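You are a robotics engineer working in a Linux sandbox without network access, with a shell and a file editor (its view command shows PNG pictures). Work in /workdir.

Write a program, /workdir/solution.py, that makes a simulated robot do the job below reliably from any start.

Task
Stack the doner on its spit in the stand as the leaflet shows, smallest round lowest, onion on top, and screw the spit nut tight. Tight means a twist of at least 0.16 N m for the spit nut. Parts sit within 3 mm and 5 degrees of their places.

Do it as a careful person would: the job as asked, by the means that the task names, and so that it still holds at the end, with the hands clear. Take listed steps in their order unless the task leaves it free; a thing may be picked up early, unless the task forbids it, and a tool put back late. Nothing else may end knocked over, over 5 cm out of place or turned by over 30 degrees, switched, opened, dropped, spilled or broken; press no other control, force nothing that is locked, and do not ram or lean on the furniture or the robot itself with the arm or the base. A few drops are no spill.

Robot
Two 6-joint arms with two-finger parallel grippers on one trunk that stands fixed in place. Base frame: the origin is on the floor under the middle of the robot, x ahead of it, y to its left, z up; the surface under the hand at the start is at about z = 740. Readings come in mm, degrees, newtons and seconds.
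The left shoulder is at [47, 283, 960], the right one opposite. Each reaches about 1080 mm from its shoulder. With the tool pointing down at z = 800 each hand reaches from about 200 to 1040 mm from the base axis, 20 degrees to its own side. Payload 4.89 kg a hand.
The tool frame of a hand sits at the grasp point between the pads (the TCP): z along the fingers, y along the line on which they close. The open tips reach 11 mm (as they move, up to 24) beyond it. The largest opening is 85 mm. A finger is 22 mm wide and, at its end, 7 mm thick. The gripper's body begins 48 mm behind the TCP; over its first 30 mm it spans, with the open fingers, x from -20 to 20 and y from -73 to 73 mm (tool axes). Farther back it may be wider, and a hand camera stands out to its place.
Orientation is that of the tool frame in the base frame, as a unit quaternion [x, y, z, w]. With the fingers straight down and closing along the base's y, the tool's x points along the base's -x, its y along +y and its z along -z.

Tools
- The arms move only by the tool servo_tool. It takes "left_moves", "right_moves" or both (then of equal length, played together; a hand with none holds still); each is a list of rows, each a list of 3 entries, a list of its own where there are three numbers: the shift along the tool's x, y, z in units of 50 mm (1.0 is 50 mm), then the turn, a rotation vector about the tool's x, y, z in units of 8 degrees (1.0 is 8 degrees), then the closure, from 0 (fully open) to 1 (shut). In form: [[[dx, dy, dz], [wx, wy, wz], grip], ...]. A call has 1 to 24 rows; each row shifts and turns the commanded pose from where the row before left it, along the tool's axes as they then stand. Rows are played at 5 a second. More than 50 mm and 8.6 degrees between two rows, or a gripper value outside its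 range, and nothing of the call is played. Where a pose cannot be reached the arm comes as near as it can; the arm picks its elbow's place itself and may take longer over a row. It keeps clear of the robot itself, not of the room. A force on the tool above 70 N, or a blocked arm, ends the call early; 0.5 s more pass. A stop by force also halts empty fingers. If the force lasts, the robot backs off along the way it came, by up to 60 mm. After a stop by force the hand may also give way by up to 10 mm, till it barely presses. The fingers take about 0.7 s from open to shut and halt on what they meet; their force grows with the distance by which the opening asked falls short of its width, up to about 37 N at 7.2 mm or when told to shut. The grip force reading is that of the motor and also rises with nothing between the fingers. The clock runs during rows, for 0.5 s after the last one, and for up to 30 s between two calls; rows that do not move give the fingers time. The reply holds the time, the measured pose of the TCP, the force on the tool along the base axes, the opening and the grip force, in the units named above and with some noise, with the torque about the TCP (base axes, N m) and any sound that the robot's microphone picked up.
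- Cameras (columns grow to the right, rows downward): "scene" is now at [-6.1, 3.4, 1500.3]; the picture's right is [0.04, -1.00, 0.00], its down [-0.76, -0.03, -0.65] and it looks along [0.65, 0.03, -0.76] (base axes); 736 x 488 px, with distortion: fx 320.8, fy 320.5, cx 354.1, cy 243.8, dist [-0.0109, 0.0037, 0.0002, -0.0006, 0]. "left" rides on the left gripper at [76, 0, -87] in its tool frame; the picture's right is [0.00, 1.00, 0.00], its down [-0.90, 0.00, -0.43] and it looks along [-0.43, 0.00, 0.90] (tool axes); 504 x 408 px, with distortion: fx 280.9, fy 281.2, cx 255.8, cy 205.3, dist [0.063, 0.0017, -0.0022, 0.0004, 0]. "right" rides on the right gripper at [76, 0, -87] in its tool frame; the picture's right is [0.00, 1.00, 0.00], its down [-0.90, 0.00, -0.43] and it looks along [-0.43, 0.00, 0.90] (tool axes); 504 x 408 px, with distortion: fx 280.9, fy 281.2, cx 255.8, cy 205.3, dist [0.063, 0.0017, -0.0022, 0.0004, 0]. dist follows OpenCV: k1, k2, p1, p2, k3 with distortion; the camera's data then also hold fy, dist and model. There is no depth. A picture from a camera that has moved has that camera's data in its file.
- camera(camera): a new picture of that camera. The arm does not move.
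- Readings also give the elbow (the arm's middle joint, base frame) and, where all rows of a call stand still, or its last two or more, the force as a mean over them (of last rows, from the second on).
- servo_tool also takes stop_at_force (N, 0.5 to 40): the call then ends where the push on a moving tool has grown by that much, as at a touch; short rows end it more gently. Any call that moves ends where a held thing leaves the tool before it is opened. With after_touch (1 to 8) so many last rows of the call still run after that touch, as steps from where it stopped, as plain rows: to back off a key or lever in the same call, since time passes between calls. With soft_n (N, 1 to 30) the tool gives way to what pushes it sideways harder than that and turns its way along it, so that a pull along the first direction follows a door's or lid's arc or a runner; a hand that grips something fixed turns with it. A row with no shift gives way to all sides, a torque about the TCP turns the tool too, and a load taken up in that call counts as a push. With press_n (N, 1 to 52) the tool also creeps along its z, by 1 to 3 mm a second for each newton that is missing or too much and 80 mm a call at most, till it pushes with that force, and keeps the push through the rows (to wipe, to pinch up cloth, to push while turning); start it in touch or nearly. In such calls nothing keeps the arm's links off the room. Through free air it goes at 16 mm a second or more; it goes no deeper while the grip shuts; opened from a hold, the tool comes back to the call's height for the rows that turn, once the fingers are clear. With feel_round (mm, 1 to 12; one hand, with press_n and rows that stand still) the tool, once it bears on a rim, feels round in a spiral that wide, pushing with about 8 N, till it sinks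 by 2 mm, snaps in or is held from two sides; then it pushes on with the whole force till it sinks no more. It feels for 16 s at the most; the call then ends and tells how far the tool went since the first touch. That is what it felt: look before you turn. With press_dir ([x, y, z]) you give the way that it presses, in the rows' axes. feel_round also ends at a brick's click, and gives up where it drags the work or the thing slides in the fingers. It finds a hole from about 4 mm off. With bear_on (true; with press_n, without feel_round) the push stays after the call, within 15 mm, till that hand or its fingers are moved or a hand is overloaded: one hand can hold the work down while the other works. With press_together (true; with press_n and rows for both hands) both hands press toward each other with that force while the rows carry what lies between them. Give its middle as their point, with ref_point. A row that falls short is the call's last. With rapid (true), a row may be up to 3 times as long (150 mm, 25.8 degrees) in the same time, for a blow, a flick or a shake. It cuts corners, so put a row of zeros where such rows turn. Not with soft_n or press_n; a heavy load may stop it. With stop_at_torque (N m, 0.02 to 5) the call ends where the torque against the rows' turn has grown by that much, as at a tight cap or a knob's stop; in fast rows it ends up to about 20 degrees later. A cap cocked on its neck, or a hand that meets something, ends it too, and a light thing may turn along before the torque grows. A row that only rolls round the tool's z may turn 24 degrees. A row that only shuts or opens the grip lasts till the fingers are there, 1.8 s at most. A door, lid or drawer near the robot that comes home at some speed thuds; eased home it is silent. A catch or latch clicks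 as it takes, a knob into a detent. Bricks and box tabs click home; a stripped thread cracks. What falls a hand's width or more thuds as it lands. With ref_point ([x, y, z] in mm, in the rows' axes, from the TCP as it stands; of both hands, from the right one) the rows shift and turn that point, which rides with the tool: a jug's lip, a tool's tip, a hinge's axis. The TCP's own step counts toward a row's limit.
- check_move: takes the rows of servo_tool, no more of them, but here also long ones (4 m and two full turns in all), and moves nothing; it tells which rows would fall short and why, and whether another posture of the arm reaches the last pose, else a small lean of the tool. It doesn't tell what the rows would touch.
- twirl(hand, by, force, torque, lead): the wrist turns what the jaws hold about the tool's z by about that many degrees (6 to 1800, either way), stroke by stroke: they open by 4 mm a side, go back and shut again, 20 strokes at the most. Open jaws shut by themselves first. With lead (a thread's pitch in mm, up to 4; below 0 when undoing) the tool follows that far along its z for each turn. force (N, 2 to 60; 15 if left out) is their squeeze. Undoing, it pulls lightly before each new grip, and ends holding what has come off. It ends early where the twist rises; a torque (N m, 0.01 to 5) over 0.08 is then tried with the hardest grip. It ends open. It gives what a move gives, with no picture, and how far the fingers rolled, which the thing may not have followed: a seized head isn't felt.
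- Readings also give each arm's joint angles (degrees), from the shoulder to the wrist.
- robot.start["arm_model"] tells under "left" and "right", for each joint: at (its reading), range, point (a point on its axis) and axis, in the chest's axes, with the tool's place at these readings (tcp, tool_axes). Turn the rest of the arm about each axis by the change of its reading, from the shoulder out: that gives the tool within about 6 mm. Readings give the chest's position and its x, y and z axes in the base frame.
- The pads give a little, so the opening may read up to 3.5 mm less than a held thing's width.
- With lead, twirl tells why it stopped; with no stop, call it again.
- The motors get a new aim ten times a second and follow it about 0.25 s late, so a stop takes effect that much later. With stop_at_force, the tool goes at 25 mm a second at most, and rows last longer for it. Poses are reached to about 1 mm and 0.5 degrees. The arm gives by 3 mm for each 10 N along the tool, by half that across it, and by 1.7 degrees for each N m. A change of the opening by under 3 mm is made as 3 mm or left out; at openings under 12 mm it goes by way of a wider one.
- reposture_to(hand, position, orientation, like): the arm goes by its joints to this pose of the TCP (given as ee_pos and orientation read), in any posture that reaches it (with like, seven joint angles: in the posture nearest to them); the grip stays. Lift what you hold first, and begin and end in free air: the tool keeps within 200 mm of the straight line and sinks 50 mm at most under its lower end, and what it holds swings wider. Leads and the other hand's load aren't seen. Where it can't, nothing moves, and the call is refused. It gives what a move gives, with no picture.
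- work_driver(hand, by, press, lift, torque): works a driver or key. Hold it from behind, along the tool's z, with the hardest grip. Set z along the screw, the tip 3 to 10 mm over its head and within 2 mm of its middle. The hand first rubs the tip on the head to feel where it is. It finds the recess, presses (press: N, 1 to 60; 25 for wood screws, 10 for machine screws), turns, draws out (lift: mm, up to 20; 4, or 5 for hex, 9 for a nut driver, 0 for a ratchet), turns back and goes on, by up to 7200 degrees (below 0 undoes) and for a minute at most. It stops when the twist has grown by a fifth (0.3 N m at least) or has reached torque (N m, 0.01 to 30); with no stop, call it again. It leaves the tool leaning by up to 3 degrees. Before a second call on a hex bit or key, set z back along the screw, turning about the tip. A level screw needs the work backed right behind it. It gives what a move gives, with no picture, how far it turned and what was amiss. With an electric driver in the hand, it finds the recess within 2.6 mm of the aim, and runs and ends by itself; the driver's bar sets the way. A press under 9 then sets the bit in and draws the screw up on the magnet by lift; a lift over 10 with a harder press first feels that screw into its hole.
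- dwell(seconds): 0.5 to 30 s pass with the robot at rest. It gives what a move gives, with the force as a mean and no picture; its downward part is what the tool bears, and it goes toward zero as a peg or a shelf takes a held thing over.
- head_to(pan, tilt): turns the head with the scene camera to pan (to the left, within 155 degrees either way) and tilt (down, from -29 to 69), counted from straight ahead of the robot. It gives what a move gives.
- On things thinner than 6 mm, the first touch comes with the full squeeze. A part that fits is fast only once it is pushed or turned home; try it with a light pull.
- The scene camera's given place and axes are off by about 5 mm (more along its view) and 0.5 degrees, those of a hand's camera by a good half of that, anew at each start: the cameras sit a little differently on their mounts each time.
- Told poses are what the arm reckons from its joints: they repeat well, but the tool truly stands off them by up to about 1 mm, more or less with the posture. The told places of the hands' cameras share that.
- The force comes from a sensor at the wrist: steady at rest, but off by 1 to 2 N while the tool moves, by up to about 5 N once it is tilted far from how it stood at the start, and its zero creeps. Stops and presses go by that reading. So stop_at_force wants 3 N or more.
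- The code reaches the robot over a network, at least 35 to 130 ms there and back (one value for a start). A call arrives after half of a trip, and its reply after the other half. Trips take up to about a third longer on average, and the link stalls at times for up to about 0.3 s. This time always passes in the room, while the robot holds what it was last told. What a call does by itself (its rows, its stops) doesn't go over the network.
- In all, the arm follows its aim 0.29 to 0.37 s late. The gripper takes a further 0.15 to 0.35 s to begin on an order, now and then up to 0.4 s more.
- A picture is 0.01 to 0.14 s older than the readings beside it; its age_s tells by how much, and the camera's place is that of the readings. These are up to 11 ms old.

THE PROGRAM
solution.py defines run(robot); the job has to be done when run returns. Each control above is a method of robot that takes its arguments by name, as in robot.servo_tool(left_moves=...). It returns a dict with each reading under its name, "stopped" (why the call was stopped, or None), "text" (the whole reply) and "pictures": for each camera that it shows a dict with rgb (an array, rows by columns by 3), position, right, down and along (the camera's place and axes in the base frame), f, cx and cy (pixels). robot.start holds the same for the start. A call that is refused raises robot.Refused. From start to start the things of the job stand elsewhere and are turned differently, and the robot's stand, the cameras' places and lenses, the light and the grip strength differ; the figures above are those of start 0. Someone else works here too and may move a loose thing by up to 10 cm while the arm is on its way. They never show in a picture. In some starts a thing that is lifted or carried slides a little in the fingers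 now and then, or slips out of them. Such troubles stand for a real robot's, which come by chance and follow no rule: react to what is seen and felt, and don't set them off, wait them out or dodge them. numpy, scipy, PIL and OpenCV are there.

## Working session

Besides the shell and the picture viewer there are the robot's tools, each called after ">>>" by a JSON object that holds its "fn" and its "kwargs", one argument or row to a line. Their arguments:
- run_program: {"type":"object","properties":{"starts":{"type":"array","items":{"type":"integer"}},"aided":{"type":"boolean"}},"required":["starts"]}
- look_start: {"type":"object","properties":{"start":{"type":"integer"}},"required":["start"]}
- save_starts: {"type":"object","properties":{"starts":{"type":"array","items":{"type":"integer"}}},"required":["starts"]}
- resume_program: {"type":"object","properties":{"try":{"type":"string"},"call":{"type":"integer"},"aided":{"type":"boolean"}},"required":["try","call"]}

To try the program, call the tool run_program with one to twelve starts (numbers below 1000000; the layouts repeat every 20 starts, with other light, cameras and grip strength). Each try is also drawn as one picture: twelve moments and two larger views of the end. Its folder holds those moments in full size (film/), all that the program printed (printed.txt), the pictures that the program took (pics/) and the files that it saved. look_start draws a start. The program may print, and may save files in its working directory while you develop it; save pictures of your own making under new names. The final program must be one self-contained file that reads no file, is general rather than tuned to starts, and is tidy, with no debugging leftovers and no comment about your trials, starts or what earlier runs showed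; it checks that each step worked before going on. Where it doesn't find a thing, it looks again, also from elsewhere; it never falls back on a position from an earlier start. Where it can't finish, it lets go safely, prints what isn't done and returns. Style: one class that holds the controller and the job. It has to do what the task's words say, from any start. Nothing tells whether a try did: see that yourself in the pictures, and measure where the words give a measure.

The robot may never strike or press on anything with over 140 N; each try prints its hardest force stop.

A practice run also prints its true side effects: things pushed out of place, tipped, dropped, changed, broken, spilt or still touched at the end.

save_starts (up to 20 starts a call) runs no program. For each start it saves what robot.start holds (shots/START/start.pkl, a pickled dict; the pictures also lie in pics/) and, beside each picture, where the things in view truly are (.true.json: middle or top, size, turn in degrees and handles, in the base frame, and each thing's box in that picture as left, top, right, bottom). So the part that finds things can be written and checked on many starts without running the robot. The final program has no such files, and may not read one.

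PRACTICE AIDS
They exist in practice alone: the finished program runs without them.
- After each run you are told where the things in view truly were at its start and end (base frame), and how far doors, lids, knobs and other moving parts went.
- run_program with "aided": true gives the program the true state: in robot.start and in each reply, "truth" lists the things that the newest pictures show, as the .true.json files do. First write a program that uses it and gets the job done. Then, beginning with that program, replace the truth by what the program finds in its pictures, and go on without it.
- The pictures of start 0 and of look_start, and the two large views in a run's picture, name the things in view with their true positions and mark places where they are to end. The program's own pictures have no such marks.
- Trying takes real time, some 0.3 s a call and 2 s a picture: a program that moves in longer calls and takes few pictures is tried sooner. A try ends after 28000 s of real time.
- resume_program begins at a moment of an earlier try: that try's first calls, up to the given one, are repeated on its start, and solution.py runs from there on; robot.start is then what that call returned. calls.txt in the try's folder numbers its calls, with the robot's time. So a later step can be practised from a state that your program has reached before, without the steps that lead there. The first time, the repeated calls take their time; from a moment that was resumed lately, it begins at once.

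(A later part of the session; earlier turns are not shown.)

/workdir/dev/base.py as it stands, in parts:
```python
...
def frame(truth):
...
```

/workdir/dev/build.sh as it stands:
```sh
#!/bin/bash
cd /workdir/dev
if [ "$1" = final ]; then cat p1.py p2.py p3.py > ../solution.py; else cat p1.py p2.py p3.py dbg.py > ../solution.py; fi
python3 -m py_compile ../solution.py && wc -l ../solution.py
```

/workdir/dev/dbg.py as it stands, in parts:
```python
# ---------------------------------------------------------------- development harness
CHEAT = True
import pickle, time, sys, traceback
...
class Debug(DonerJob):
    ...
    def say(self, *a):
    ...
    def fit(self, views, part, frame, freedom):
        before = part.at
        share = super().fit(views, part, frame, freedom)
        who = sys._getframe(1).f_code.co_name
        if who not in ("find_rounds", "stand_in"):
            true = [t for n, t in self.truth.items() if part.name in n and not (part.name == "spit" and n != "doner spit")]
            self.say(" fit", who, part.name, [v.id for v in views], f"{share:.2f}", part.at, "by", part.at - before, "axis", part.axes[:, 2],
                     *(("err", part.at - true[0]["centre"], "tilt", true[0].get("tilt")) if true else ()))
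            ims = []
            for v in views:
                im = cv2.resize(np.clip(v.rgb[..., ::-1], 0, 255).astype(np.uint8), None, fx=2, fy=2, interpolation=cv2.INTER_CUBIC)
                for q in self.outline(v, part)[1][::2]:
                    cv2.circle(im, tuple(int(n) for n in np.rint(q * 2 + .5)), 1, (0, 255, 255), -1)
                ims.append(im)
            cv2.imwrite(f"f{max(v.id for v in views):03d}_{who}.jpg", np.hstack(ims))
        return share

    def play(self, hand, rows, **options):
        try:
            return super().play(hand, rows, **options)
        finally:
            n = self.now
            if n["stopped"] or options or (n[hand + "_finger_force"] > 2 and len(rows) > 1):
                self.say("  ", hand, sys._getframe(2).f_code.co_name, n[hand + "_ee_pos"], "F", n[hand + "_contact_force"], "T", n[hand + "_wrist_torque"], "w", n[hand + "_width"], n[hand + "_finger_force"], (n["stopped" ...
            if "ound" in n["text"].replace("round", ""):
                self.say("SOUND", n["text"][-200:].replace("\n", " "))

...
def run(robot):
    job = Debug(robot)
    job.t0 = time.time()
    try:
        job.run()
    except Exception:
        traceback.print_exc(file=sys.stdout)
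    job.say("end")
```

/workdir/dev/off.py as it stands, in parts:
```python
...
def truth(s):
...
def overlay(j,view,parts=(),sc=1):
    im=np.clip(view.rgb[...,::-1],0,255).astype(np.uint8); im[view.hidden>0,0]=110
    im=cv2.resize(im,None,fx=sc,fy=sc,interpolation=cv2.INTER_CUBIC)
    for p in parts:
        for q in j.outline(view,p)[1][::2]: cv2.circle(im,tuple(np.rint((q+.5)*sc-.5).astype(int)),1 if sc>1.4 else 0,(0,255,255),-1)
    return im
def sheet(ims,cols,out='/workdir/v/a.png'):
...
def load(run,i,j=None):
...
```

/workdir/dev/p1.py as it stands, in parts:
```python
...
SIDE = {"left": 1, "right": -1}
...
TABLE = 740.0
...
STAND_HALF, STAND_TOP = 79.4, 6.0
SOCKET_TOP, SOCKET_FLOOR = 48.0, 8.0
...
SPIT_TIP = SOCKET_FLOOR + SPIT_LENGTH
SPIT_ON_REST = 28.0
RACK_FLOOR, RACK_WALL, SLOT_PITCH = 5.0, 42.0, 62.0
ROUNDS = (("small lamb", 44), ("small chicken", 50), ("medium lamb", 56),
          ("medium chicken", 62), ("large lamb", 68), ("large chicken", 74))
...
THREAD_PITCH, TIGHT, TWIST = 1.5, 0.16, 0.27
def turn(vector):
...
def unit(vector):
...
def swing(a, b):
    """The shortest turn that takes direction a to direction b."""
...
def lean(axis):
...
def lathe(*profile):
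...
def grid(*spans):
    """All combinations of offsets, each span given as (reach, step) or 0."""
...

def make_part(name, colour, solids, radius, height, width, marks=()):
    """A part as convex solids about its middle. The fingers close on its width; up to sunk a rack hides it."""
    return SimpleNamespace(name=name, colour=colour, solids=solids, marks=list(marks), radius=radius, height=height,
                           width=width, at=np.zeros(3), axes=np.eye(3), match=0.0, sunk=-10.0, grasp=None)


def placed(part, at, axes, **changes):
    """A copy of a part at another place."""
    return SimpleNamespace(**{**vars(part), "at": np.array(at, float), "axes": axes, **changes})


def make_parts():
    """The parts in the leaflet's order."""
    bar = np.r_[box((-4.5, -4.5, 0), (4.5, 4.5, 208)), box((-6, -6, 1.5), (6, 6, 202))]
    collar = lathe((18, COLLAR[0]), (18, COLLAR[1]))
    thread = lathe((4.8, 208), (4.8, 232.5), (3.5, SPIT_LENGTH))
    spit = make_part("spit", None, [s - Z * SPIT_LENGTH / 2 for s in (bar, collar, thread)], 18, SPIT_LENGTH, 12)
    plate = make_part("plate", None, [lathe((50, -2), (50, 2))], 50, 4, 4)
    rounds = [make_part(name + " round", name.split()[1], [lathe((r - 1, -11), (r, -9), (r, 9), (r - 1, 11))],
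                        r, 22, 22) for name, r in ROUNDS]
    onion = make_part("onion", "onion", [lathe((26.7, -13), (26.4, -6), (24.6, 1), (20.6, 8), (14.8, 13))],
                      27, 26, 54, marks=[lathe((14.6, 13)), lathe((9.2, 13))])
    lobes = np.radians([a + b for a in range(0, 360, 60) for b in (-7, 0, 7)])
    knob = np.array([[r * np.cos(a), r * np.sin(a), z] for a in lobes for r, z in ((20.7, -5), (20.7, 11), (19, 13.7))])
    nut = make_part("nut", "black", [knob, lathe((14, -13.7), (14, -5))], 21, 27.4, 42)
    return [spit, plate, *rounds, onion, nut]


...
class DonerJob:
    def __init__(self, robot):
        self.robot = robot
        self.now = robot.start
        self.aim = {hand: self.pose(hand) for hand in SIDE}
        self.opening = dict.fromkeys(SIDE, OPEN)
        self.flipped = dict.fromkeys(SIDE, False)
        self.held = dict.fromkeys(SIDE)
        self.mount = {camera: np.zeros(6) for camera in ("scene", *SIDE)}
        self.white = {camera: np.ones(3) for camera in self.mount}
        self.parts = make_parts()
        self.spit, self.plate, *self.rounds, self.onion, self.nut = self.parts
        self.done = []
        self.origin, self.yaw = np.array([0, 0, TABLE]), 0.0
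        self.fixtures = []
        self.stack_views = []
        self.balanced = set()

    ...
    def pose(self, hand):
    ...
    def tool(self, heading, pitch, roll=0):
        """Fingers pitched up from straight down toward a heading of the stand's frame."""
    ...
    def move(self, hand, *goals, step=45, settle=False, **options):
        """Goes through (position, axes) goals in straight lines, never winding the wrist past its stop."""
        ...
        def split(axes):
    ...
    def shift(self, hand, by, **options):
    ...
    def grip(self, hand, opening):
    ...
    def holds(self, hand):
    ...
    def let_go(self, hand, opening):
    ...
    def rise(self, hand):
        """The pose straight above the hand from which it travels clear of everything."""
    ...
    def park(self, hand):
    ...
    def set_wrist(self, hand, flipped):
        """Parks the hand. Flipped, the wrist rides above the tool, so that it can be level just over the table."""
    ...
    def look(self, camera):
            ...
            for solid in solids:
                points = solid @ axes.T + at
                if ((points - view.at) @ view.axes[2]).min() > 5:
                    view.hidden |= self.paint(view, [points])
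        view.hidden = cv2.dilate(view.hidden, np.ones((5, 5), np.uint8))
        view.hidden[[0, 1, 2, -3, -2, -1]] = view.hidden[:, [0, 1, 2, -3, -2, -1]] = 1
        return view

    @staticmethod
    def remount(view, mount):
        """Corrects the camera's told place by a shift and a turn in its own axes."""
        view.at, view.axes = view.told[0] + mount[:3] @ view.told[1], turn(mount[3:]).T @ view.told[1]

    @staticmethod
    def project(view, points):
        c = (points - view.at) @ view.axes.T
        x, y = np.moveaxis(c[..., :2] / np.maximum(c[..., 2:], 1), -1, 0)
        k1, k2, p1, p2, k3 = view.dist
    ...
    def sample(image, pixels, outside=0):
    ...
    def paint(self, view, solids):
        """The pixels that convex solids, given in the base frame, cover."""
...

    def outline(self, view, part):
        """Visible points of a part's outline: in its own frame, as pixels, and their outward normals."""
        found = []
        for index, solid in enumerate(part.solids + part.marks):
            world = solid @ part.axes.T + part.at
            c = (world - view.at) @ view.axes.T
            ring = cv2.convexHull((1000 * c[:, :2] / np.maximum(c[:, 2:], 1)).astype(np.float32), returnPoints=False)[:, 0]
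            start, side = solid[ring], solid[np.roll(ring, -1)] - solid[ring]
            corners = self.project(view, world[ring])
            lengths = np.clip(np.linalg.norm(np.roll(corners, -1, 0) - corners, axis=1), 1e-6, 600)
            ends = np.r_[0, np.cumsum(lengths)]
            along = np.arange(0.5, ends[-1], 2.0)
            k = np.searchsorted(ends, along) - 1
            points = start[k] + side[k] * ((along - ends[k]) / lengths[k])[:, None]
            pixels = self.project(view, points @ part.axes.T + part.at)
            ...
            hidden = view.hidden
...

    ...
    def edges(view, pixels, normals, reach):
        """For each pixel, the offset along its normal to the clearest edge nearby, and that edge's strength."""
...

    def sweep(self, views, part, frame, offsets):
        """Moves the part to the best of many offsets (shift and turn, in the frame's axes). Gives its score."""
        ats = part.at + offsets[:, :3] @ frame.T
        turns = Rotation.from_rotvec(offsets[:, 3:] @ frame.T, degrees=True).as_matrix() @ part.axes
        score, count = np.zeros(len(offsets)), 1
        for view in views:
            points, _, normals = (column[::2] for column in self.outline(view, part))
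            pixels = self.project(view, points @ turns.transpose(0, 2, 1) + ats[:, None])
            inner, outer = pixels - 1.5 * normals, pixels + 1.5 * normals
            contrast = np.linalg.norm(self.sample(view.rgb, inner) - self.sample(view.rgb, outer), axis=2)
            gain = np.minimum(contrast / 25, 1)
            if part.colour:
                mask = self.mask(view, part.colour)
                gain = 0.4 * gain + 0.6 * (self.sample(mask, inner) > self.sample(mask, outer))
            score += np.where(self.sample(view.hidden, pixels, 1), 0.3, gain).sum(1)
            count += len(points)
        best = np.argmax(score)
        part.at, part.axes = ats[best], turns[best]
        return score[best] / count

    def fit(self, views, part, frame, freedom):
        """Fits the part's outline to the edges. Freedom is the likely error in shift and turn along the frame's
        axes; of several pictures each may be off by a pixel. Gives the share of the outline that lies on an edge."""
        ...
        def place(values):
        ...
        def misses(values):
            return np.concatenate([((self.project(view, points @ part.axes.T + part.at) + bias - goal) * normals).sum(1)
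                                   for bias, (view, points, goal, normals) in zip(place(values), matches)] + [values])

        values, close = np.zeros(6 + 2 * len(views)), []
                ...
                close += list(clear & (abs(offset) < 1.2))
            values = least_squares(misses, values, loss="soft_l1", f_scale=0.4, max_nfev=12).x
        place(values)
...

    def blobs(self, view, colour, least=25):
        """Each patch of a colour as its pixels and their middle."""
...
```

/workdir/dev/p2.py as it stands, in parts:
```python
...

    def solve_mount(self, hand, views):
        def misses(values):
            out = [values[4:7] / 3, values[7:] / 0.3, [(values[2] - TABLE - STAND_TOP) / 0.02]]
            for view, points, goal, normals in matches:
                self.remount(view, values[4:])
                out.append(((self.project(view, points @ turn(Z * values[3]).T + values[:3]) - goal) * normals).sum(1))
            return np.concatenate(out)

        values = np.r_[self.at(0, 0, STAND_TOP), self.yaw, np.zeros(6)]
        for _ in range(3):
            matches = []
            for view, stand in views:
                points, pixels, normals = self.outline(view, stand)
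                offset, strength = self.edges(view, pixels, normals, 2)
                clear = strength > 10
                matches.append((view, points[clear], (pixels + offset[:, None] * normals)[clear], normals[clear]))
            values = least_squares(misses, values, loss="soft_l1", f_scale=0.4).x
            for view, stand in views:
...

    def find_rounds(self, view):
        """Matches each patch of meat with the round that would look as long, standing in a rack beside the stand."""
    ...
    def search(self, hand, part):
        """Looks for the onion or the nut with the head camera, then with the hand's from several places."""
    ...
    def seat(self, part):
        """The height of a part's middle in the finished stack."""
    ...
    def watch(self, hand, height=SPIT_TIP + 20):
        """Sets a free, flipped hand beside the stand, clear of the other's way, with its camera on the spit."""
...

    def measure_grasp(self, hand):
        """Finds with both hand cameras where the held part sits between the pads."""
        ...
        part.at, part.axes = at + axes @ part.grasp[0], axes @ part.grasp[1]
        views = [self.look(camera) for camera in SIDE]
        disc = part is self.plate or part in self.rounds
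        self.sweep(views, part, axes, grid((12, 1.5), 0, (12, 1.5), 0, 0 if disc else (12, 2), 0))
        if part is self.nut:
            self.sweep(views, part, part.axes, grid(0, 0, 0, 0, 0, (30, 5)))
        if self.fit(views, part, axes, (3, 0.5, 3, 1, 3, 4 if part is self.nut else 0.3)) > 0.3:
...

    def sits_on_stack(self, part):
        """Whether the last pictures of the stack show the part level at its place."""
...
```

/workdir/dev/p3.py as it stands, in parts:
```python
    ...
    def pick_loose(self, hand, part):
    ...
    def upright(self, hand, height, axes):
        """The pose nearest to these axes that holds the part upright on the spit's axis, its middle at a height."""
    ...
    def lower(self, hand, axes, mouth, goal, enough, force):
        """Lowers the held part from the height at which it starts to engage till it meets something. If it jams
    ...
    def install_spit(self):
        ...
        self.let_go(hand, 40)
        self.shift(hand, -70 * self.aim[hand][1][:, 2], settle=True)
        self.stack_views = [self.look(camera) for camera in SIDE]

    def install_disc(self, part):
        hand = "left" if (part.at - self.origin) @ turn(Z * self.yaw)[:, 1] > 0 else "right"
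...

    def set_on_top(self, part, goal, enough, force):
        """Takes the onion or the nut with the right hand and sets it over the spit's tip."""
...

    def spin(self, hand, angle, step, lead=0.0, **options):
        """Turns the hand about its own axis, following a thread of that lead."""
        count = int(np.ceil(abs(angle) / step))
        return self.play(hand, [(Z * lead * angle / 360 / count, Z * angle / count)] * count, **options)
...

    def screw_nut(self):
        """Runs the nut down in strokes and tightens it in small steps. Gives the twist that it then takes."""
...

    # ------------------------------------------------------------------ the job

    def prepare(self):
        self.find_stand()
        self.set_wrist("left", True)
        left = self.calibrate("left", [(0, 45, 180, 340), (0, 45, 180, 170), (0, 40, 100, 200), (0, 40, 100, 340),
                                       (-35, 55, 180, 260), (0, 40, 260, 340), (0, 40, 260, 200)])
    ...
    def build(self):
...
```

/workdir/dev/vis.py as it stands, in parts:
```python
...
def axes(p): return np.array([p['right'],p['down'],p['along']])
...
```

View /workdir/v/a.png

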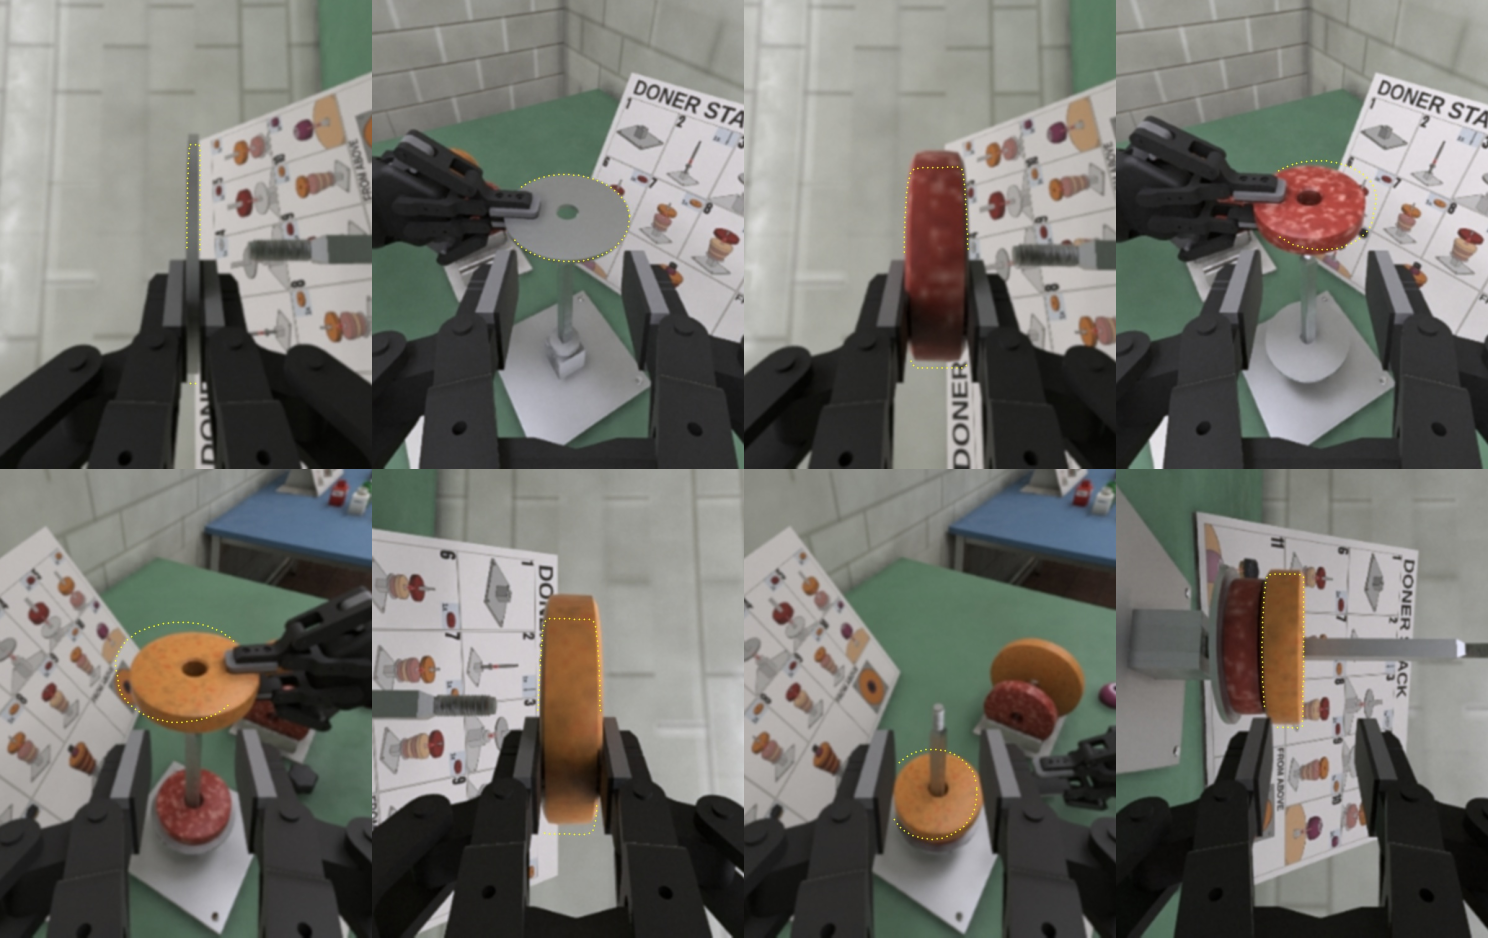

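```bash
cd /workdir/dev; python3 - <<'E'
s=open('p1.py').read()
a=s.index('    def sweep(self'); b=s.index('    def fit(self')
s=s[:a]+'''    def sweep(self, views, part, frame, offsets):
        """Moves the part to the best of many offsets (shift and turn, in the frame's axes). Gives its score."""
        ats = part.at + offsets[:, :3] @ frame.T
        turns = Rotation.from_rotvec(offsets[:, 3:] @ frame.T, degrees=True).as_matrix() @ part.axes
        score, total = np.zeros(len(offsets)), 1e-6
        for view in views:
            points, _, normals = (column[::2] for column in self.outline(view, part))
            weights = 1 / (np.abs(normals @ normals.T) ** 8).sum(1) ** 0.7
            pixels = self.project(view, points @ turns.transpose(0, 2, 1) + ats[:, None])
            inner, outer = pixels - 1.5 * normals, pixels + 1.5 * normals
            contrast = np.linalg.norm(self.sample(view.rgb, inner) - self.sample(view.rgb, outer), axis=2)
            gain = np.minimum(contrast / 25, 1)
            if part.colour:
                mask = self.mask(view, part.colour)
                gain = (gain + self.sample(mask, inner - 2 * normals) + 1 - self.sample(mask, outer)) / 3
            score += np.where(self.sample(view.hidden, pixels, 1), 0.5 if part.colour else 0.3, gain) @ weights
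            total += weights.sum()
        best = np.argmax(score)
        part.at, part.axes = ats[best], turns[best]
        return score[best] / total

'''+s[b:]
s=s.replace('''            return np.concatenate([((self.project(view, points @ part.axes.T + part.at) + bias - goal) * normals).sum(1)
                                   for bias, (view, points, goal, normals) in zip(place(values), matches)] + [values])
''','''            gaps = [((self.project(view, points @ part.axes.T + part.at) + bias - goal) * normals).sum(1)
                    for bias, (view, points, goal, normals) in zip(place(values), matches)]
            return np.r_[0.5 * np.arcsinh(np.concatenate(gaps) / 0.5), values]
''').replace('values = least_squares(misses, values, loss="soft_l1", f_scale=0.4, max_nfev=12).x','values = least_squares(misses, values, max_nfev=12).x')
open('p1.py','w').write(s)
E
cat > t5.py <<'E'
from off import *
import re
rng=np.random.default_rng(0)
runs=sys.argv[1:] or ['011_start3','011_start8']; ims=[]
for run in runs:
  for line in open(f'../runs/{run}/printed.txt',errors='ignore'):
    m=re.search(r'fit (measure_grasp|sits_on_stack) (.*?) \[(\d+), (\d+)\]',line)
    if not m: continue
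    who,name,a,b=m[1],m[2],int(m[3]),int(m[4])
    j,va=load(run,a); _,vb=load(run,b,j); part=[p for p in j.parts if p.name==name][0]
    tr={**va.truth,**vb.truth}; t=[t for n,t in tr.items() if name in n and not(name=='spit' and n!='doner spit')]
    if not t: continue
    t=np.array(t[0]['centre']); out=[]
    if who=='measure_grasp':
        hand=[h for h in SIDE if j.now[h+'_finger_force']>3][0]; j.held[hand]=part; g=part.grasp
        j.look=lambda c:{'left':va,'right':vb}[c]; at,axes=j.pose(hand); t0=time.time()
        for k in range(4):
            part.grasp=(g[0]+(k>0)*rng.uniform(-8,8,3)*(1,0,1),turn(Y*(k>0)*rng.uniform(-8,8))@g[1]); j.measure_grasp(hand); out.append(at+axes@part.grasp[0]-t)
            if k==0: ims+= [overlay(j,v,[part])[30:,100:400] for v in(va,vb)]; ln=lean(part.axes[:,2]*np.sign(part.axes[2,2]))
        print(run[4:],a,'G',name[:14].ljust(14),*[o.round(1) for o in out],'nominal',(at+axes@g[0]-t).round(1),round(ln,1),round((time.time()-t0)/4,2))
    else:
        j.stack_views=[va,vb]; ok=j.sits_on_stack(part); print(run[4:],a,'   S',name[:14].ljust(14),ok,(part.at-t).round(1),round(lean(part.axes[:,2]),1))
sheet(ims[:10],5)
E
python3 t5.py
```

```text
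start3 20 G spit           [ 1.  -0.2  0.2] [ 0.9 -0.2  0.2] [ 1.  -0.2  0.1] [ 0.9 -0.2  0.3] nominal [ 1.9  0.1 -0.5] 0.1 0.19
start3 22    S spit           True [ 1.   0.2 -0.6] 0.3
start3 27 G plate          [ 1.3  0.1 -0.3] [ 3.1  0.8 -0.4] [ 1.2  0.1 -0.3] [ 1.2  0.1 -0.3] nominal [-0.5  0.4  0. ] 0.8 0.07
start3 29    S plate          False [1.4 0.3 3.6] 0.9
start3 32 G small lamb rou [-1.1 -0.1 -1.4] [-1.1 -0.2 -1.2] [ 0.7  2.4 -1. ] [-1.1 -0.2 -1.4] nominal [-1.7  1.1 -0.5] 0.8 0.08
start3 34    S small lamb rou True [ 4.2  0.6 -1.5] 0.3
start3 37 G small chicken  [ 0.3 -0.  -1. ] [ 0.2 -0.  -0.8] [ 0.5 -0.1 -0.8] [ 0.3 -0.  -1. ] nominal [ 0.  -0.4 -0.1] 0.9 0.08
start3 39    S small chicken  True [ 5.   0.4 -0.8] 1.8
start3 42 G medium lamb ro [ 6.8 -0.1 -0.8] [ 8.3 -0.2 -0.8] [ 8.  -0.4 -0.8] [10.1  2.7 -0.4] nominal [ 0.1 -0.4  0.2] 0.9 0.09
start3 44    S medium lamb ro True [-3.2 -1.6 -0.3] 0.6
start3 47 G medium chicken [ 5.6  1.9 -0.4] [ 5.6  1.9 -0.5] [ 5.7  1.3 -0.3] [ 5.8  1.4 -0.3] nominal [ 0.2 -1.5  0.2] 0.6 0.08
start3 49    S medium chicken True [-0.8  2.1 -0.4] 1.6
start3 52 G large lamb rou [ 5.8  1.5 -0.7] [ 5.4  2.7 -0.7] [ 6.1  1.8 -0.6] [ 6.3  1.5 -0.6] nominal [-1.4  0.3 -0.1] 0.7 0.09
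start3 54    S large lamb rou True [ 4.1  0.5 -1.7] 1.1
start3 57 G large chicken  [ 4.7 -0.6  0.2] [ 4.4 -0.4  0.2] [ 4.3 -0.4  0.2] [ 4.3 -0.4  0.2] nominal [-0.1  1.4  0.9] 0.7 0.09
start3 59    S large chicken  True [ 2.3 -0.7 -1.3] 2.3
start3 63 G onion          [0.8 0.1 0.9] [ 1.1  0.  -1. ] [0.8 0.2 1. ] [0.9 0.1 0.8] nominal [-0.1  0.2  0.5] 6.4 0.19
start3 65    S onion          True [-0.8  0.   2. ] 4.5
start3 69 G nut            [-0.1  0.2 -1.7] [-0.3  0.2 -1.4] [-0.2  0.2 -1.5] [-0.1  0.2 -1.6] nominal [-0.5  0.3 -0.5] 0.4 0.1
start8 20 G spit           [ 0.7  0.7 -0.1] [ 0.7  0.7 -0.1] [ 0.7  0.7 -0.1] [ 0.7  0.7 -0.1] nominal [ 1.5  0.9 -0. ] 0.6 0.2
start8 22    S spit           True [ 1.   0.9 -1. ] 0.2
start8 27 G plate          [ 0.6  2.6 -0.8] [ 0.5  2.6 -0.7] [ 0.3  2.8 -0.8] [ 0.4  3.  -0.8] nominal [-1.3  1.2 -0.6] 1.1 0.08
start8 29    S plate          True [-0.3  1.1 -0.5] 0.2
start8 32 G small lamb rou [-3.4  1.9 -1.5] [ 1.9  2.5 -1.5] [ 0.6  2.5 -1.4] [ 1.1  3.8 -1.6] nominal [-2.2  1.9 -1. ] 0.7 0.08
start8 34    S small lamb rou True [ 2.2  0.3 -0.9] 3.4
```

```bash
cd /workdir/dev; cat > t6.py <<'E'
from off import *
run='011_start3'; ims=[]
for a,name in((42,'medium lamb round'),(47,'medium chicken round')):
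    j,va=load(run,a); _,vb=load(run,a+1,j); part=[p for p in j.parts if p.name==name][0]
    t={**va.truth,**vb.truth}[name]; print(t, part.at)
    for v in (va,vb):
        v.hidden[:]=0
        im=overlay(j,v,[part],2); c=np.rint(j.project(v,part.at)*2).astype(int); ims.append(im[max(c[1]-300,0):c[1]+300,c[0]-190:c[0]+190])
sheet(ims,4)
E
python3 t6.py
```

```text
{'name': 'medium lamb round', 'centre': [677.0, 7.0, 1015.0], 'size': [112.0, 112.0, 22.0], 'yaw': -19.0, 'tilt': 0, 'foot_top_z': [1003.0, 1026.0]} [ 677.15    6.58 1015.24]
{'name': 'medium chicken round', 'centre': [677.0, 8.0, 1014.0], 'size': [124.0, 124.0, 22.0], 'yaw': 14.0, 'tilt': 180, 'foot_top_z': [1003.0, 1025.0]} [ 677.15    6.47 1014.2 ]
```

View /workdir/v/a.png

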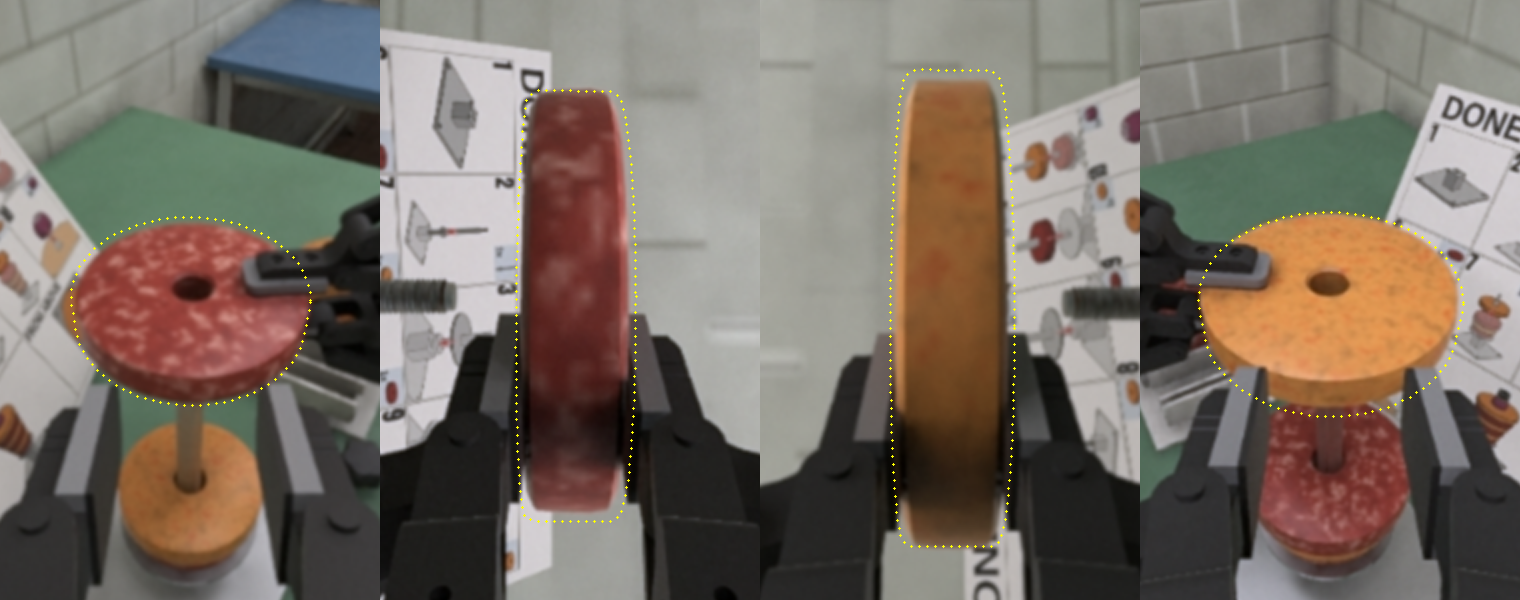

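```bash
cd /workdir/dev; python3 - <<'E'
s=open('p1.py').read()
a=s.index('    def outline(self'); b=s.index('    @staticmethod\n    def edges')
s=s[:a]+'''    def outline(self, view, part, marks=False):
        """Visible points of a part's outline: in its own frame, as pixels, their outward normals and their weights."""
        found = []
        marks = part.marks if marks and unit(view.at - part.at) @ part.axes[:, 2] > 0.4 else []
        for index, solid in enumerate(part.solids + marks):
            world = solid @ part.axes.T + part.at
            c = (world - view.at) @ view.axes.T
            ring = cv2.convexHull((1000 * c[:, :2] / np.maximum(c[:, 2:], 1)).astype(np.float32), returnPoints=False)[:, 0]
            start, side = solid[ring], solid[np.roll(ring, -1)] - solid[ring]
            corners = self.project(view, world[ring])
            lengths = np.clip(np.linalg.norm(np.roll(corners, -1, 0) - corners, axis=1), 1e-6, 600)
            ends = np.r_[0, np.cumsum(lengths)]
            along = np.arange(0, ends[-1], 2.0)
            k = np.searchsorted(ends, along, "right") - 1
            points = start[k] + side[k] * ((along - ends[k]) / lengths[k])[:, None]
            pixels = self.project(view, points @ part.axes.T + part.at)
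            ahead = unit(self.project(view, (points + 0.01 * side[k]) @ part.axes.T + part.at) - pixels)
            hidden = view.hidden
            if index < len(part.solids) > 1:
                hidden = hidden | self.paint(view, [s @ part.axes.T + part.at for s in part.solids if s is not solid])
            keep = (self.sample(hidden, pixels, 1) == 0) & (points @ part.axes[2] + part.at[2] > TABLE + part.sunk)
            weights = np.full(keep.sum(), part.trust if index < len(part.solids) else 1.0)
            found.append((points[keep], pixels[keep], np.c_[ahead[:, 1], -ahead[:, 0]][keep], weights))
        return [np.concatenate(column) for column in zip(*found)]

'''+s[b:]
s=s.replace("points, _, normals = (column[::2]","points, _, normals, _ = (column[::2]")
a=s.index('    def fit(self'); b=s.index('    def blobs')
s=s[:a]+'''    def match_edges(self, view, part, reach, bias=0.0):
        """Pairs the part's outline with the nearest clear edges. Also tells which points are on theirs already."""
        points, pixels, normals, weights = self.outline(view, part, marks=True)
        offset, strength = self.edges(view, pixels + bias, normals, reach)
        goal = pixels + bias + offset[:, None] * normals
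        return (view, points, goal, normals, weights * (strength > 6)), (strength > 6) & (abs(offset) < 1.5 / weights ** 0.3)

    def gaps(self, match, at, axes, bias=0.0):
        view, points, goal, normals, weights = match
        gaps = ((self.project(view, points @ axes.T + at) + bias - goal) * normals).sum(1)
        return 0.5 * np.arcsinh(weights * gaps / 0.5)

    def fit(self, views, part, frame, freedom):
        """Fits the part's outline to the edges. Freedom is the likely error in shift and turn along the frame's
        axes; of several pictures each may be off by a pixel. Gives the share of the outline that lies on an edge."""
        at, axes, doubt = part.at, part.axes, 0.7 if len(views) > 1 else 0.0

        def place(values):
            offset = values[:6] * freedom
            part.at, part.axes = at + frame @ offset[:3], turn(frame @ offset[3:]) @ axes
            return doubt * values[6:].reshape(-1, 2)

        def misses(values):
            return np.concatenate([self.gaps(match, part.at, part.axes, bias)
                                   for bias, match in zip(place(values), matches)] + [values])

        values = np.zeros(6 + 2 * len(views))
        for reach in (4, 3, 2.5, 2.5):
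            matches, close = zip(*(self.match_edges(view, part, reach, bias) for view, bias in zip(views, place(values))))
            values = least_squares(misses, values, max_nfev=12).x
        place(values)
        close = np.concatenate(close)
        return close.sum() / max(len(close), 20)

'''+s[b:]
a=s.index('def make_part(');b=s.index('def placed')
s=s[:a]+'''def make_part(name, colour, solids, radius, height, width, marks=(), trust=1.0):
    """A part as convex solids about its middle, with rings marked on its top. The fingers close on its width.
    Trust tells how true its outline is, and up to the height sunk something else hides it."""
    return SimpleNamespace(name=name, colour=colour, solids=solids, radius=radius, height=height, width=width,
                           marks=list(marks), trust=trust, sunk=-10.0,
                           at=np.zeros(3), axes=np.eye(3), match=0.0, grasp=None)


'''+s[b:]
open('p1.py','w').write(s)
s=open('p2.py').read()
a=s.index('    def solve_mount'); b=s.index('    def find_rounds')
s=s[:a]+'''    def solve_mount(self, hand, views):
        def misses(values):
            for view, _ in views:
                self.remount(view, values[3:])
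            gaps = [self.gaps(match, np.r_[values[:2], TABLE + STAND_TOP], turn(Z * values[2])) for match in matches]
            return np.concatenate(gaps + [values[3:6] / 3, values[6:] / 0.3])

        values = np.r_[self.origin[:2], self.yaw, np.zeros(6)]
        for _ in range(3):
            matches = [self.match_edges(view, stand, 2)[0] for view, stand in views]
            values = least_squares(misses, values).x
            for _, stand in views:
                stand.at, stand.axes = np.r_[values[:2], TABLE + STAND_TOP], turn(Z * values[2])
        self.mount[hand] = values[3:]
        return values[:3]

'''+s[b:]
open('p2.py','w').write(s)
E
sed -i 's/j.outline(view,p)\[1\]/j.outline(view,p,True)[1]/' off.py; sed -i 's/self.outline(v, part)\[1\]/self.outline(v, part, True)[1]/' dbg.py
cat > t7.py <<'E'
from off import *
# model refinement against truth
def views_of(run,ids,name):
    out=[]
    for i in ids:
        j,v=load(run,i); t=v.truth.get(name)
        if t: out.append((j,v,np.array(t['centre'],float),t['yaw']))
    return out
def refine(V,build,p0,sig,yawfree=False):
    n=len(p0); x=np.r_[p0,np.zeros(4*len(V))]
    for it in range(4):
        G=[]
        for k,(j,v,t,yaw) in enumerate(V):
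            d=x[n+4*k:n+4*k+4]; P=build(x[:n]); P.at=t+d[:3]; P.axes=turn(Z*(yaw+d[3]))
            m,_=j.match_edges(v,P,3 if it<2 else 2); G.append(m[2][m[4]>0])
        def res(x):
            out=[(x[:n]-p0)/sig,x[n:]/np.tile([.7,.7,.5,3],len(V))*3]
            for k,(j,v,t,yaw) in enumerate(V):
                d=x[n+4*k:n+4*k+4]; P=build(x[:n]); hs=[cv2.convexHull(j.project(v,s@turn(Z*(yaw+d[3])).T+t+d[:3]).astype(np.float32)) for s in P.solids+P.marks]
                ns=len(P.solids); D=np.array([[cv2.pointPolygonTest(h,(float(a),float(b)),True) for h in hs] for a,b in G[k]])
                D=np.c_[D[:,:ns].max(1),D[:,ns:]]; out.append(np.arcsinh(D[np.arange(len(D)),abs(D).argmin(1)]/.7)*.7)
            return np.concatenate(out)
        from scipy.optimize._numdiff import approx_derivative
        x=least_squares(res,x,jac=lambda x:approx_derivative(res,x,method='2-point',abs_step=0.05),max_nfev=5).x
    print(x[:n]); print(x[n:].reshape(-1,4).T)
    return x
R='011_start3'
on=lambda p:make_part('o','onion',[lathe((p[0],-13),(p[1],-6),(p[2],1),(p[3],8),(p[4],p[7]))],27,26,54,marks=[lathe((p[5],p[7])),lathe((p[6],p[7]))])
refine(views_of(R,range(61,67),'cored onion half'),on,np.array([26.7,26.4,24.6,20.6,14.8,14.6,9.2,13]),2)
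for name,r,ids in(('small lamb round',44,(32,33,35)),('small chicken round',50,(37,38,39)),('medium lamb round',56,(42,43,44)),('medium chicken round',62,(47,48,50)),('large lamb round',68,(52,53,55)),('large chicken round',74,(57,58,59))):
    rd=lambda p:make_part('r',None,[lathe((r+p[0]-2,-p[1]),(r+p[0],2-p[1]),(r+p[0],p[1]-2),(r+p[0]-2,p[1]))],r,22,22,marks=[lathe((p[2],11))])
    refine(views_of(R,ids,name),rd,np.array([-1,10.5,10]),2)
pl=lambda p:make_part('r',None,[lathe((p[0],-2),(p[0],2))],50,4,4,marks=[lathe((p[1],2))])
refine(views_of(R,(27,28,29,30),'spit plate')+views_of('011_start8',(27,28,29,30),'spit plate'),pl,np.array([50,9]),2)
E
time python3 t7.py
```

```text
[25.97 26.42 25.43 20.9  14.8  14.91  9.27 12.29]
[[-0.53 -0.43  0.12  0.26 -0.42 -0.38]
 [-0.34 -0.31 -0.17  0.13 -0.16  0.01]
 [-0.06 -0.04  0.11 -0.16  0.01 -0.06]
 [ 0.    0.09 -0.   -0.06 -0.04  0.01]]
[-1.12  9.98 10.39]
[[-0.02  0.11  0.58]
 [-0.61  0.23  0.41]
 [-0.36  0.13  0.18]
 [ 0.22  0.07  0.03]]
[-1.11 10.1  10.72]
[[-0.48  0.2  -0.41]
 [ 0.07  0.8  -0.15]
 [-0.17 -0.28  0.04]
 [ 0.08  0.02 -0.04]]
[-1.14  9.96 11.03]
[[-0.53 -0.02 -0.19]
 [ 0.02  0.68 -0.3 ]
 [-0.24 -0.27  0.1 ]
 [-0.04  0.18 -0.01]]
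[-1.19 10.17 10.68]
[[ 0.21  0.36  0.19]
 [-0.09  0.5   0.44]
 [ 0.27  0.35  0.21]
 [ 0.08 -0.09 -0.06]]
[-1.17 10.02 10.76]
[[-0.07 -0.05  0.35]
 [-0.75  0.48  0.44]
 [-0.19  0.15  0.23]
 [ 0.45 -0.1  -0.02]]
[-0.57  9.4  10.85]
[[-0.62  0.59 -0.29]
 [-0.11  0.56  0.02]
 [-0.11 -0.01  0.12]
 [-0.04 -0.34  0.03]]
[49.53  8.81]
[[-0.04  0.75 -0.08  0.46  0.03 -0.38 -0.1   0.18]
 [-0.21  0.38 -0.05  0.48  0.3   1.1  -0.12  1.02]
 [-0.03  0.49 -0.42  0.16 -0.29  0.31 -0.39  0.23]
 [ 0.12  0.   -0.03 -0.   -0.1   0.01 -0.09 -0.02]]
real	0m7.932s
user	0m10.530s
sys	0m0.100s
```

```bash
cd /workdir/dev; python3 - <<'E'
s=open('p1.py').read()
a=s.index('    plate = make_part("plate"'); b=s.index('    lobes = ')
s=s[:a]+'''    plate = make_part("plate", None, [lathe((49.7, -2), (49.7, 2))], 50, 4, 4, [lathe((8.9, 2))])
    rounds = [make_part(name + " round", name.split()[1], [lathe((r - 3, -10), (r - 1, -8), (r - 1, 8), (r - 3, 10))],
                        r, 22, 22, [lathe((10.7, 11))], trust=0.15) for name, r in ROUNDS]
    onion = make_part("onion", "onion", [lathe((26, -13), (26.4, -6), (25.4, 1), (20.9, 8), (14.8, 12.4))],
                      27, 26, 54, [lathe((14.9, 12.4)), lathe((9.2, 12.4))], trust=0.6)
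'''+s[b:]
open('p1.py','w').write(s)
s=open('p2.py').read()
s=s.replace('''        views = [self.look(camera) for camera in SIDE]
        disc = part is self.plate or part in self.rounds
''','''        views = [self.look(camera) for camera in SIDE]
        disc = part is self.plate or part in self.rounds
        if disc and part.axes[2, 2] < 0:
            part.axes = part.axes @ turn(X * 180)
''')
open('p2.py','w').write(s)
E
python3 t5.py
```

```text
start3 20 G spit           [ 0.7 -0.2  0.3] [ 0.7 -0.2  0.3] [ 0.7 -0.2  0.3] [ 0.7 -0.2  0.3] nominal [ 1.9  0.1 -0.5] 0.1 0.21
start3 22    S spit           True [ 0.6  0.3 -0.5] 0.3
start3 27 G plate          [ 0.8 -0.1 -0.1] [ 1.4  0.1 -0.2] [ 1.2  0.1 -0.2] [ 0.7 -0.1 -0.1] nominal [-0.5  0.4  0. ] 0.6 0.08
start3 29    S plate          False [ 1.  -0.   3.7] 0.8
start3 32 G small lamb rou [ 0.  -0.5 -0.4] [-0.  -0.5 -0.4] [-0.1 -0.5 -0.4] [ 0.1 -0.5 -0.4] nominal [-1.7  1.1 -0.5] 0.2 0.06
start3 34    S small lamb rou True [ 0.8  0.6 -0.7] 1.4
start3 37 G small chicken  [-0.3  0.7 -0.5] [-0.3  0.7 -0.5] [-0.2  0.7 -0.5] [-0.2  0.8 -0.5] nominal [ 0.  -0.4 -0.1] 0.6 0.06
start3 39    S small chicken  True [-1.  -0.2  0.4] 0.4
start3 42 G medium lamb ro [-0.8  0.7 -0.1] [-0.7  0.7 -0.1] [-0.8  0.7 -0.1] [-0.7  0.6 -0.1] nominal [ 0.1 -0.4  0.2] 0.4 0.07
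start3 44    S medium lamb ro True [0.  0.2 0. ] 2.6
start3 47 G medium chicken [ 0.9  0.2 -0. ] [ 0.9  0.2 -0. ] [ 0.9  0.2 -0. ] [ 0.9  0.2 -0. ] nominal [ 0.2 -1.5  0.2] 0.6 0.06
start3 49    S medium chicken True [ 0.4  0.  -0.1] 0.3
start3 52 G large lamb rou [-0.  -0.5 -0.3] [-0.  -0.5 -0.3] [ 0.  -0.5 -0.3] [-0.  -0.5 -0.3] nominal [-1.4  0.3 -0.1] 0.1 0.07
start3 54    S large lamb rou True [ 0.7  0.1 -0.6] 0.7
start3 57 G large chicken  [-0.1  0.6  0.4] [-0.   0.7  0.4] [0.  0.7 0.4] [0.  0.7 0.4] nominal [-0.1  1.4  0.9] 0.4 0.09
start3 59    S large chicken  True [-0.8  0.4  0.6] 0.4
start3 63 G onion          [ 0.6  0.1 -0.5] [ 0.6  0.1 -0.5] [ 0.6  0.1 -0.5] [ 0.6  0.1 -0.4] nominal [-0.1  0.2  0.5] 0.5 0.11
start3 65    S onion          True [-0.7  0.1  0.7] 0.9
start3 69 G nut            [-0.3  0.2 -1.4] [-0.3  0.2 -1.4] [-0.2  0.2 -1.5] [-0.2  0.2 -1.4] nominal [-0.5  0.3 -0.5] 0.7 0.1
start8 20 G spit           [0.5 0.7 0.1] [0.5 0.7 0.1] [0.6 0.7 0. ] [0.5 0.7 0.1] nominal [ 1.5  0.9 -0. ] 0.6 0.21
start8 22    S spit           True [ 0.9  0.8 -0.7] 0.2
start8 27 G plate          [-0.5  1.9 -0.7] [-0.5  1.6 -0.7] [-0.6  1.6 -0.6] [-0.4  2.1 -0.7] nominal [-1.3  1.2 -0.6] 1.0 0.08
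start8 29    S plate          True [-0.6  0.8 -0.3] 0.1
start8 32 G small lamb rou [-1.2  0.8 -0.9] [-1.1  0.8 -0.9] [-1.2  0.8 -0.9] [-1.2  0.8 -0.9] nominal [-2.2  1.9 -1. ] 0.4 0.06
start8 34    S small lamb rou True [-0.5  0.7 -1.4] 1.1
```

```bash
cd /workdir/dev; python3 - <<'E'
s=open('t7.py').read()
s=s[:s.index("on=lambda")]+'''
def nut(p):
    lobes = np.radians([a + b for a in range(0, 360, 60) for b in (-7, 0, 7)])
    knob = np.array([[r * np.cos(a), r * np.sin(a), z] for a in lobes for r, z in ((p[0], p[1]), (p[0], p[2]), (p[3], p[4]))])
    return make_part("nut", "black", [knob, lathe((p[5], p[6]), (p[5], p[1]))], 21, 27.4, 42)
V=views_of(R,range(67,73),'spit nut'); print([(v[2],v[3]) for v in V])
x=refine(V,nut,np.array([20.7,-5,11,19,13.7,14,-13.7]),2)
ims=[]
for k,(j,v,t,yaw) in enumerate(V):
    P=nut(x[:7]); d=x[7+4*k:11+4*k]; P.at=t+d[:3]; P.axes=turn(Z*(yaw+d[3])); v.rgb=255*(v.rgb/255)**.6
    c=np.rint(j.project(v,P.at)*3).astype(int); ims.append(overlay(j,v,[P],3)[max(c[1]-120,0):c[1]+120,c[0]-120:c[0]+120])
sheet(ims,6)
'''
open('t8.py','w').write(s)
E
python3 t8.py
```

```text
[(array([ 579., -134.,  754.]), -151.0), (array([ 579., -134.,  754.]), -151.0), (array([ 679.,    7., 1018.]), -92.0), (array([ 679.,    7., 1018.]), -92.0), (array([678.,   7., 991.]), -92.0), (array([678.,   7., 991.]), -92.0)]
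[ 21.19  -5.65   8.6   19.06  11.74  14.01 -13.85]
[[ 0.05  0.28 -0.02  0.05 -0.05 -0.07]
 [-0.03  0.25  0.    0.29 -0.04  0.1 ]
 [ 0.01 -0.   -0.    0.   -0.   -0.02]
 [-0.09  0.39 -0.03  0.06  0.09  0.5 ]]
```

View /workdir/v/a.png

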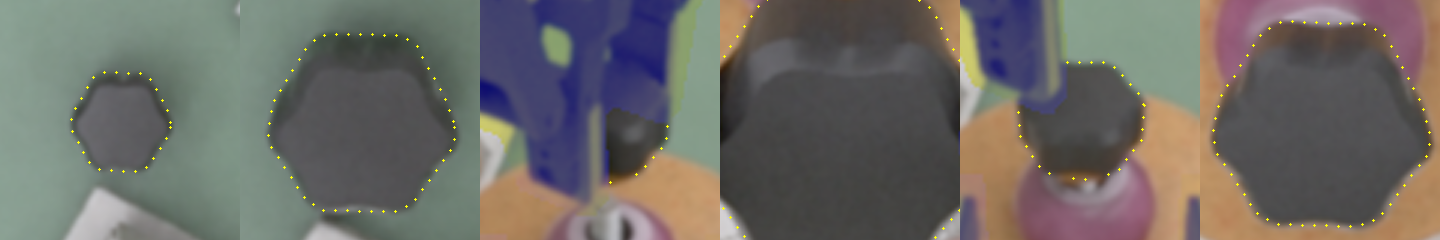

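```bash
cd /workdir/dev; python3 - <<'E'
s=open('p1.py').read()
s=s.replace("((20.7, -5), (20.7, 11), (19, 13.7))","((21.1, -5.4), (21.1, 8.8), (19, 12))").replace("(14, -5))]","(14, -5.4))]")
open('p1.py','w').write(s)
s=open('p2.py').read()
a=s.index('    def sits_on_stack')
s=s[:a]+'''    def sits_on_stack(self, part, height):
        """Whether pictures from both hands show the part upright on the spit's axis, its middle at that height."""
        views = [self.look(camera) for camera in SIDE]
        guess = placed(part, self.at(0, 0, height), turn(Z * self.yaw), sunk=SOCKET_TOP)
        if part is self.nut:
            self.sweep(views, guess, np.eye(3), grid(0, 0, 0, 0, 0, (30, 3)))
        share = self.fit(views, guess, np.eye(3), (2, 2, 2, 1.5, 1.5, 2 if part is self.nut else 0))
        off = guess.at - self.at(0, 0, height)
        part.at, part.axes = guess.at, guess.axes
        return share > 0.55 and np.hypot(*off[:2]) < 4.5 and abs(off[2]) < 3 and lean(guess.axes[:, 2]) < 5

'''
open('p2.py','w').write(s)
s=open('p3.py').read()
s=s.replace("        self.stack_views = [self.look(camera) for camera in SIDE]\n        self.move(hand, self.rise(hand))\n","        sits = self.sits_on_stack(part, seat)\n        self.move(hand, self.rise(hand))\n        return sits\n")
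s=s.replace('''[:, 2], settle=True)
        self.stack_views = [self.look(camera) for camera in SIDE]
''','''[:, 2], settle=True)
        return self.sits_on_stack(self.spit, self.seat(self.spit))
''')
a=s.index('    def set_on_top'); b=s.index('    def spin')
s=s[:a]+'''    def set_on_top(self, part, seat, force):
        """Takes the onion or the nut with the right hand and sets it over the spit's tip."""
        hand = "right"
        if self.flipped[hand]:
            self.set_wrist(hand, False)
        self.pick_loose(hand, part)
        up = self.aim[hand][1].T @ Z
        axes = self.tool(0, 0, -120 if abs(up[0]) < 0.05 else -75) @ swing(up, -Z)
        mouth = SPIT_TIP + part.height / 2
        self.move(hand, self.upright(hand, mouth + 35, axes), step=30)
        self.watch("left")
        self.lower(hand, axes, mouth, seat - 4, seat + 2, force)
        self.let_go(hand, part.width + 18)
        self.shift(hand, 50 * Z, settle=True)
        sits = self.sits_on_stack(part, seat)
        self.park("left")
        return sits

'''+s[b:]
a=s.index('    def screw_nut'); b=s.index('    # ------------------------------------------------------------------ the job')
s=s[:a]+'''    def wind(self, hand, angle):
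        """Turns the wrist to this angle of its last joint."""
        self.spin(hand, angle - self.now[hand + "_joint angles"][6], 24)

    def screw_nut(self):
        """Runs the nut down in strokes and tightens it in small steps. Gives the twist that it then takes."""
        hand, twist = "right", 0.0
        self.move(hand, (self.at(0, 0, NUT_ON_TIP + 60), self.tool(0, 0, -100)))
        self.shift(hand, -44.5 * Z, stop_at_force=5)
        for stroke in range(14):
            self.wind(hand, -160)
            self.grip(hand, 0)
            if not self.holds(hand):
                break
            slack = self.twist(hand)
            if stroke < 7:
                seated = self.spin(hand, 300, 24, THREAD_PITCH, stop_at_torque=0.1)
            else:
                seated = self.spin(hand, 240, 7, THREAD_PITCH, stop_at_torque=0.06)
            twist = abs(self.twist(hand) - slack)
            while (seated or twist > 0.1) and twist < TWIST and self.now[hand + "_joint angles"][6] < 160:
                self.spin(hand, 4, 4)
                twist = abs(self.twist(hand) - slack)
            self.grip(hand, self.nut.width + 18)
            if twist >= TWIST:
                break
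        self.grip(hand, self.nut.width + 18)
        self.shift(hand, 60 * Z)
        self.wind(hand, 0)
        return twist

    def install(self, part):
        """One try at a part. Tells whether it then sits in its place."""
        if part is self.spit:
            return self.install_spit()
        if part is self.onion:
            return self.set_on_top(part, self.seat(part), 5)
        if part is self.nut:
            return self.set_on_top(part, NUT_ON_TIP, 4) and self.screw_nut() >= TWIST
        return self.install_disc(part)

'''+s[b:]
s=s.replace("count = int(np.ceil(abs(angle) / step))","count = int(abs(angle) / step - 1e-6) + 1")
s=s.replace('''        self.set_wrist("left", True)
''','''        self.park("right")
        self.set_wrist("left", True)
''')
open('p3.py','w').write(s)
s=open('p1.py').read()
s=s.replace("SPIT_ON_REST = 28.0","SPIT_ON_REST, NUT_ON_TIP = 28.0, 250.7").replace("        self.stack_views = []\n","")
open('p1.py','w').write(s)
s=open('dbg.py').read()
s=s.replace("CHEAT = True","CHEAT = False")
s=s.replace('''    def measure_grasp''','''    def move(self, hand, *goals, **options):
        try:
            return super().move(hand, *goals, **options)
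        except RuntimeError:
            self.say("MOVE FAILED", sys._getframe(1).f_code.co_name, sys._getframe(2).f_code.co_name, goals[-1][0], self.now[hand + "_ee_pos"], self.now[hand + "_joint angles"], self.now["text"][-300:])
            raise

    def measure_grasp''').replace("sys._getframe(2).f_code.co_name, n[hand","sys._getframe(3).f_code.co_name, n[hand")
s=s.replace('''    job.say("end")''','''    job.say("end")
    for k in range(12):
        print("." * 150)''')
s=s.replace('''    for k in range(12):
        print("." * 150)''','''    print(" " * 2500 + "|")''')
open('dbg.py','w').write(s)
E
./build.sh
```

```text
1089 ../solution.py
```

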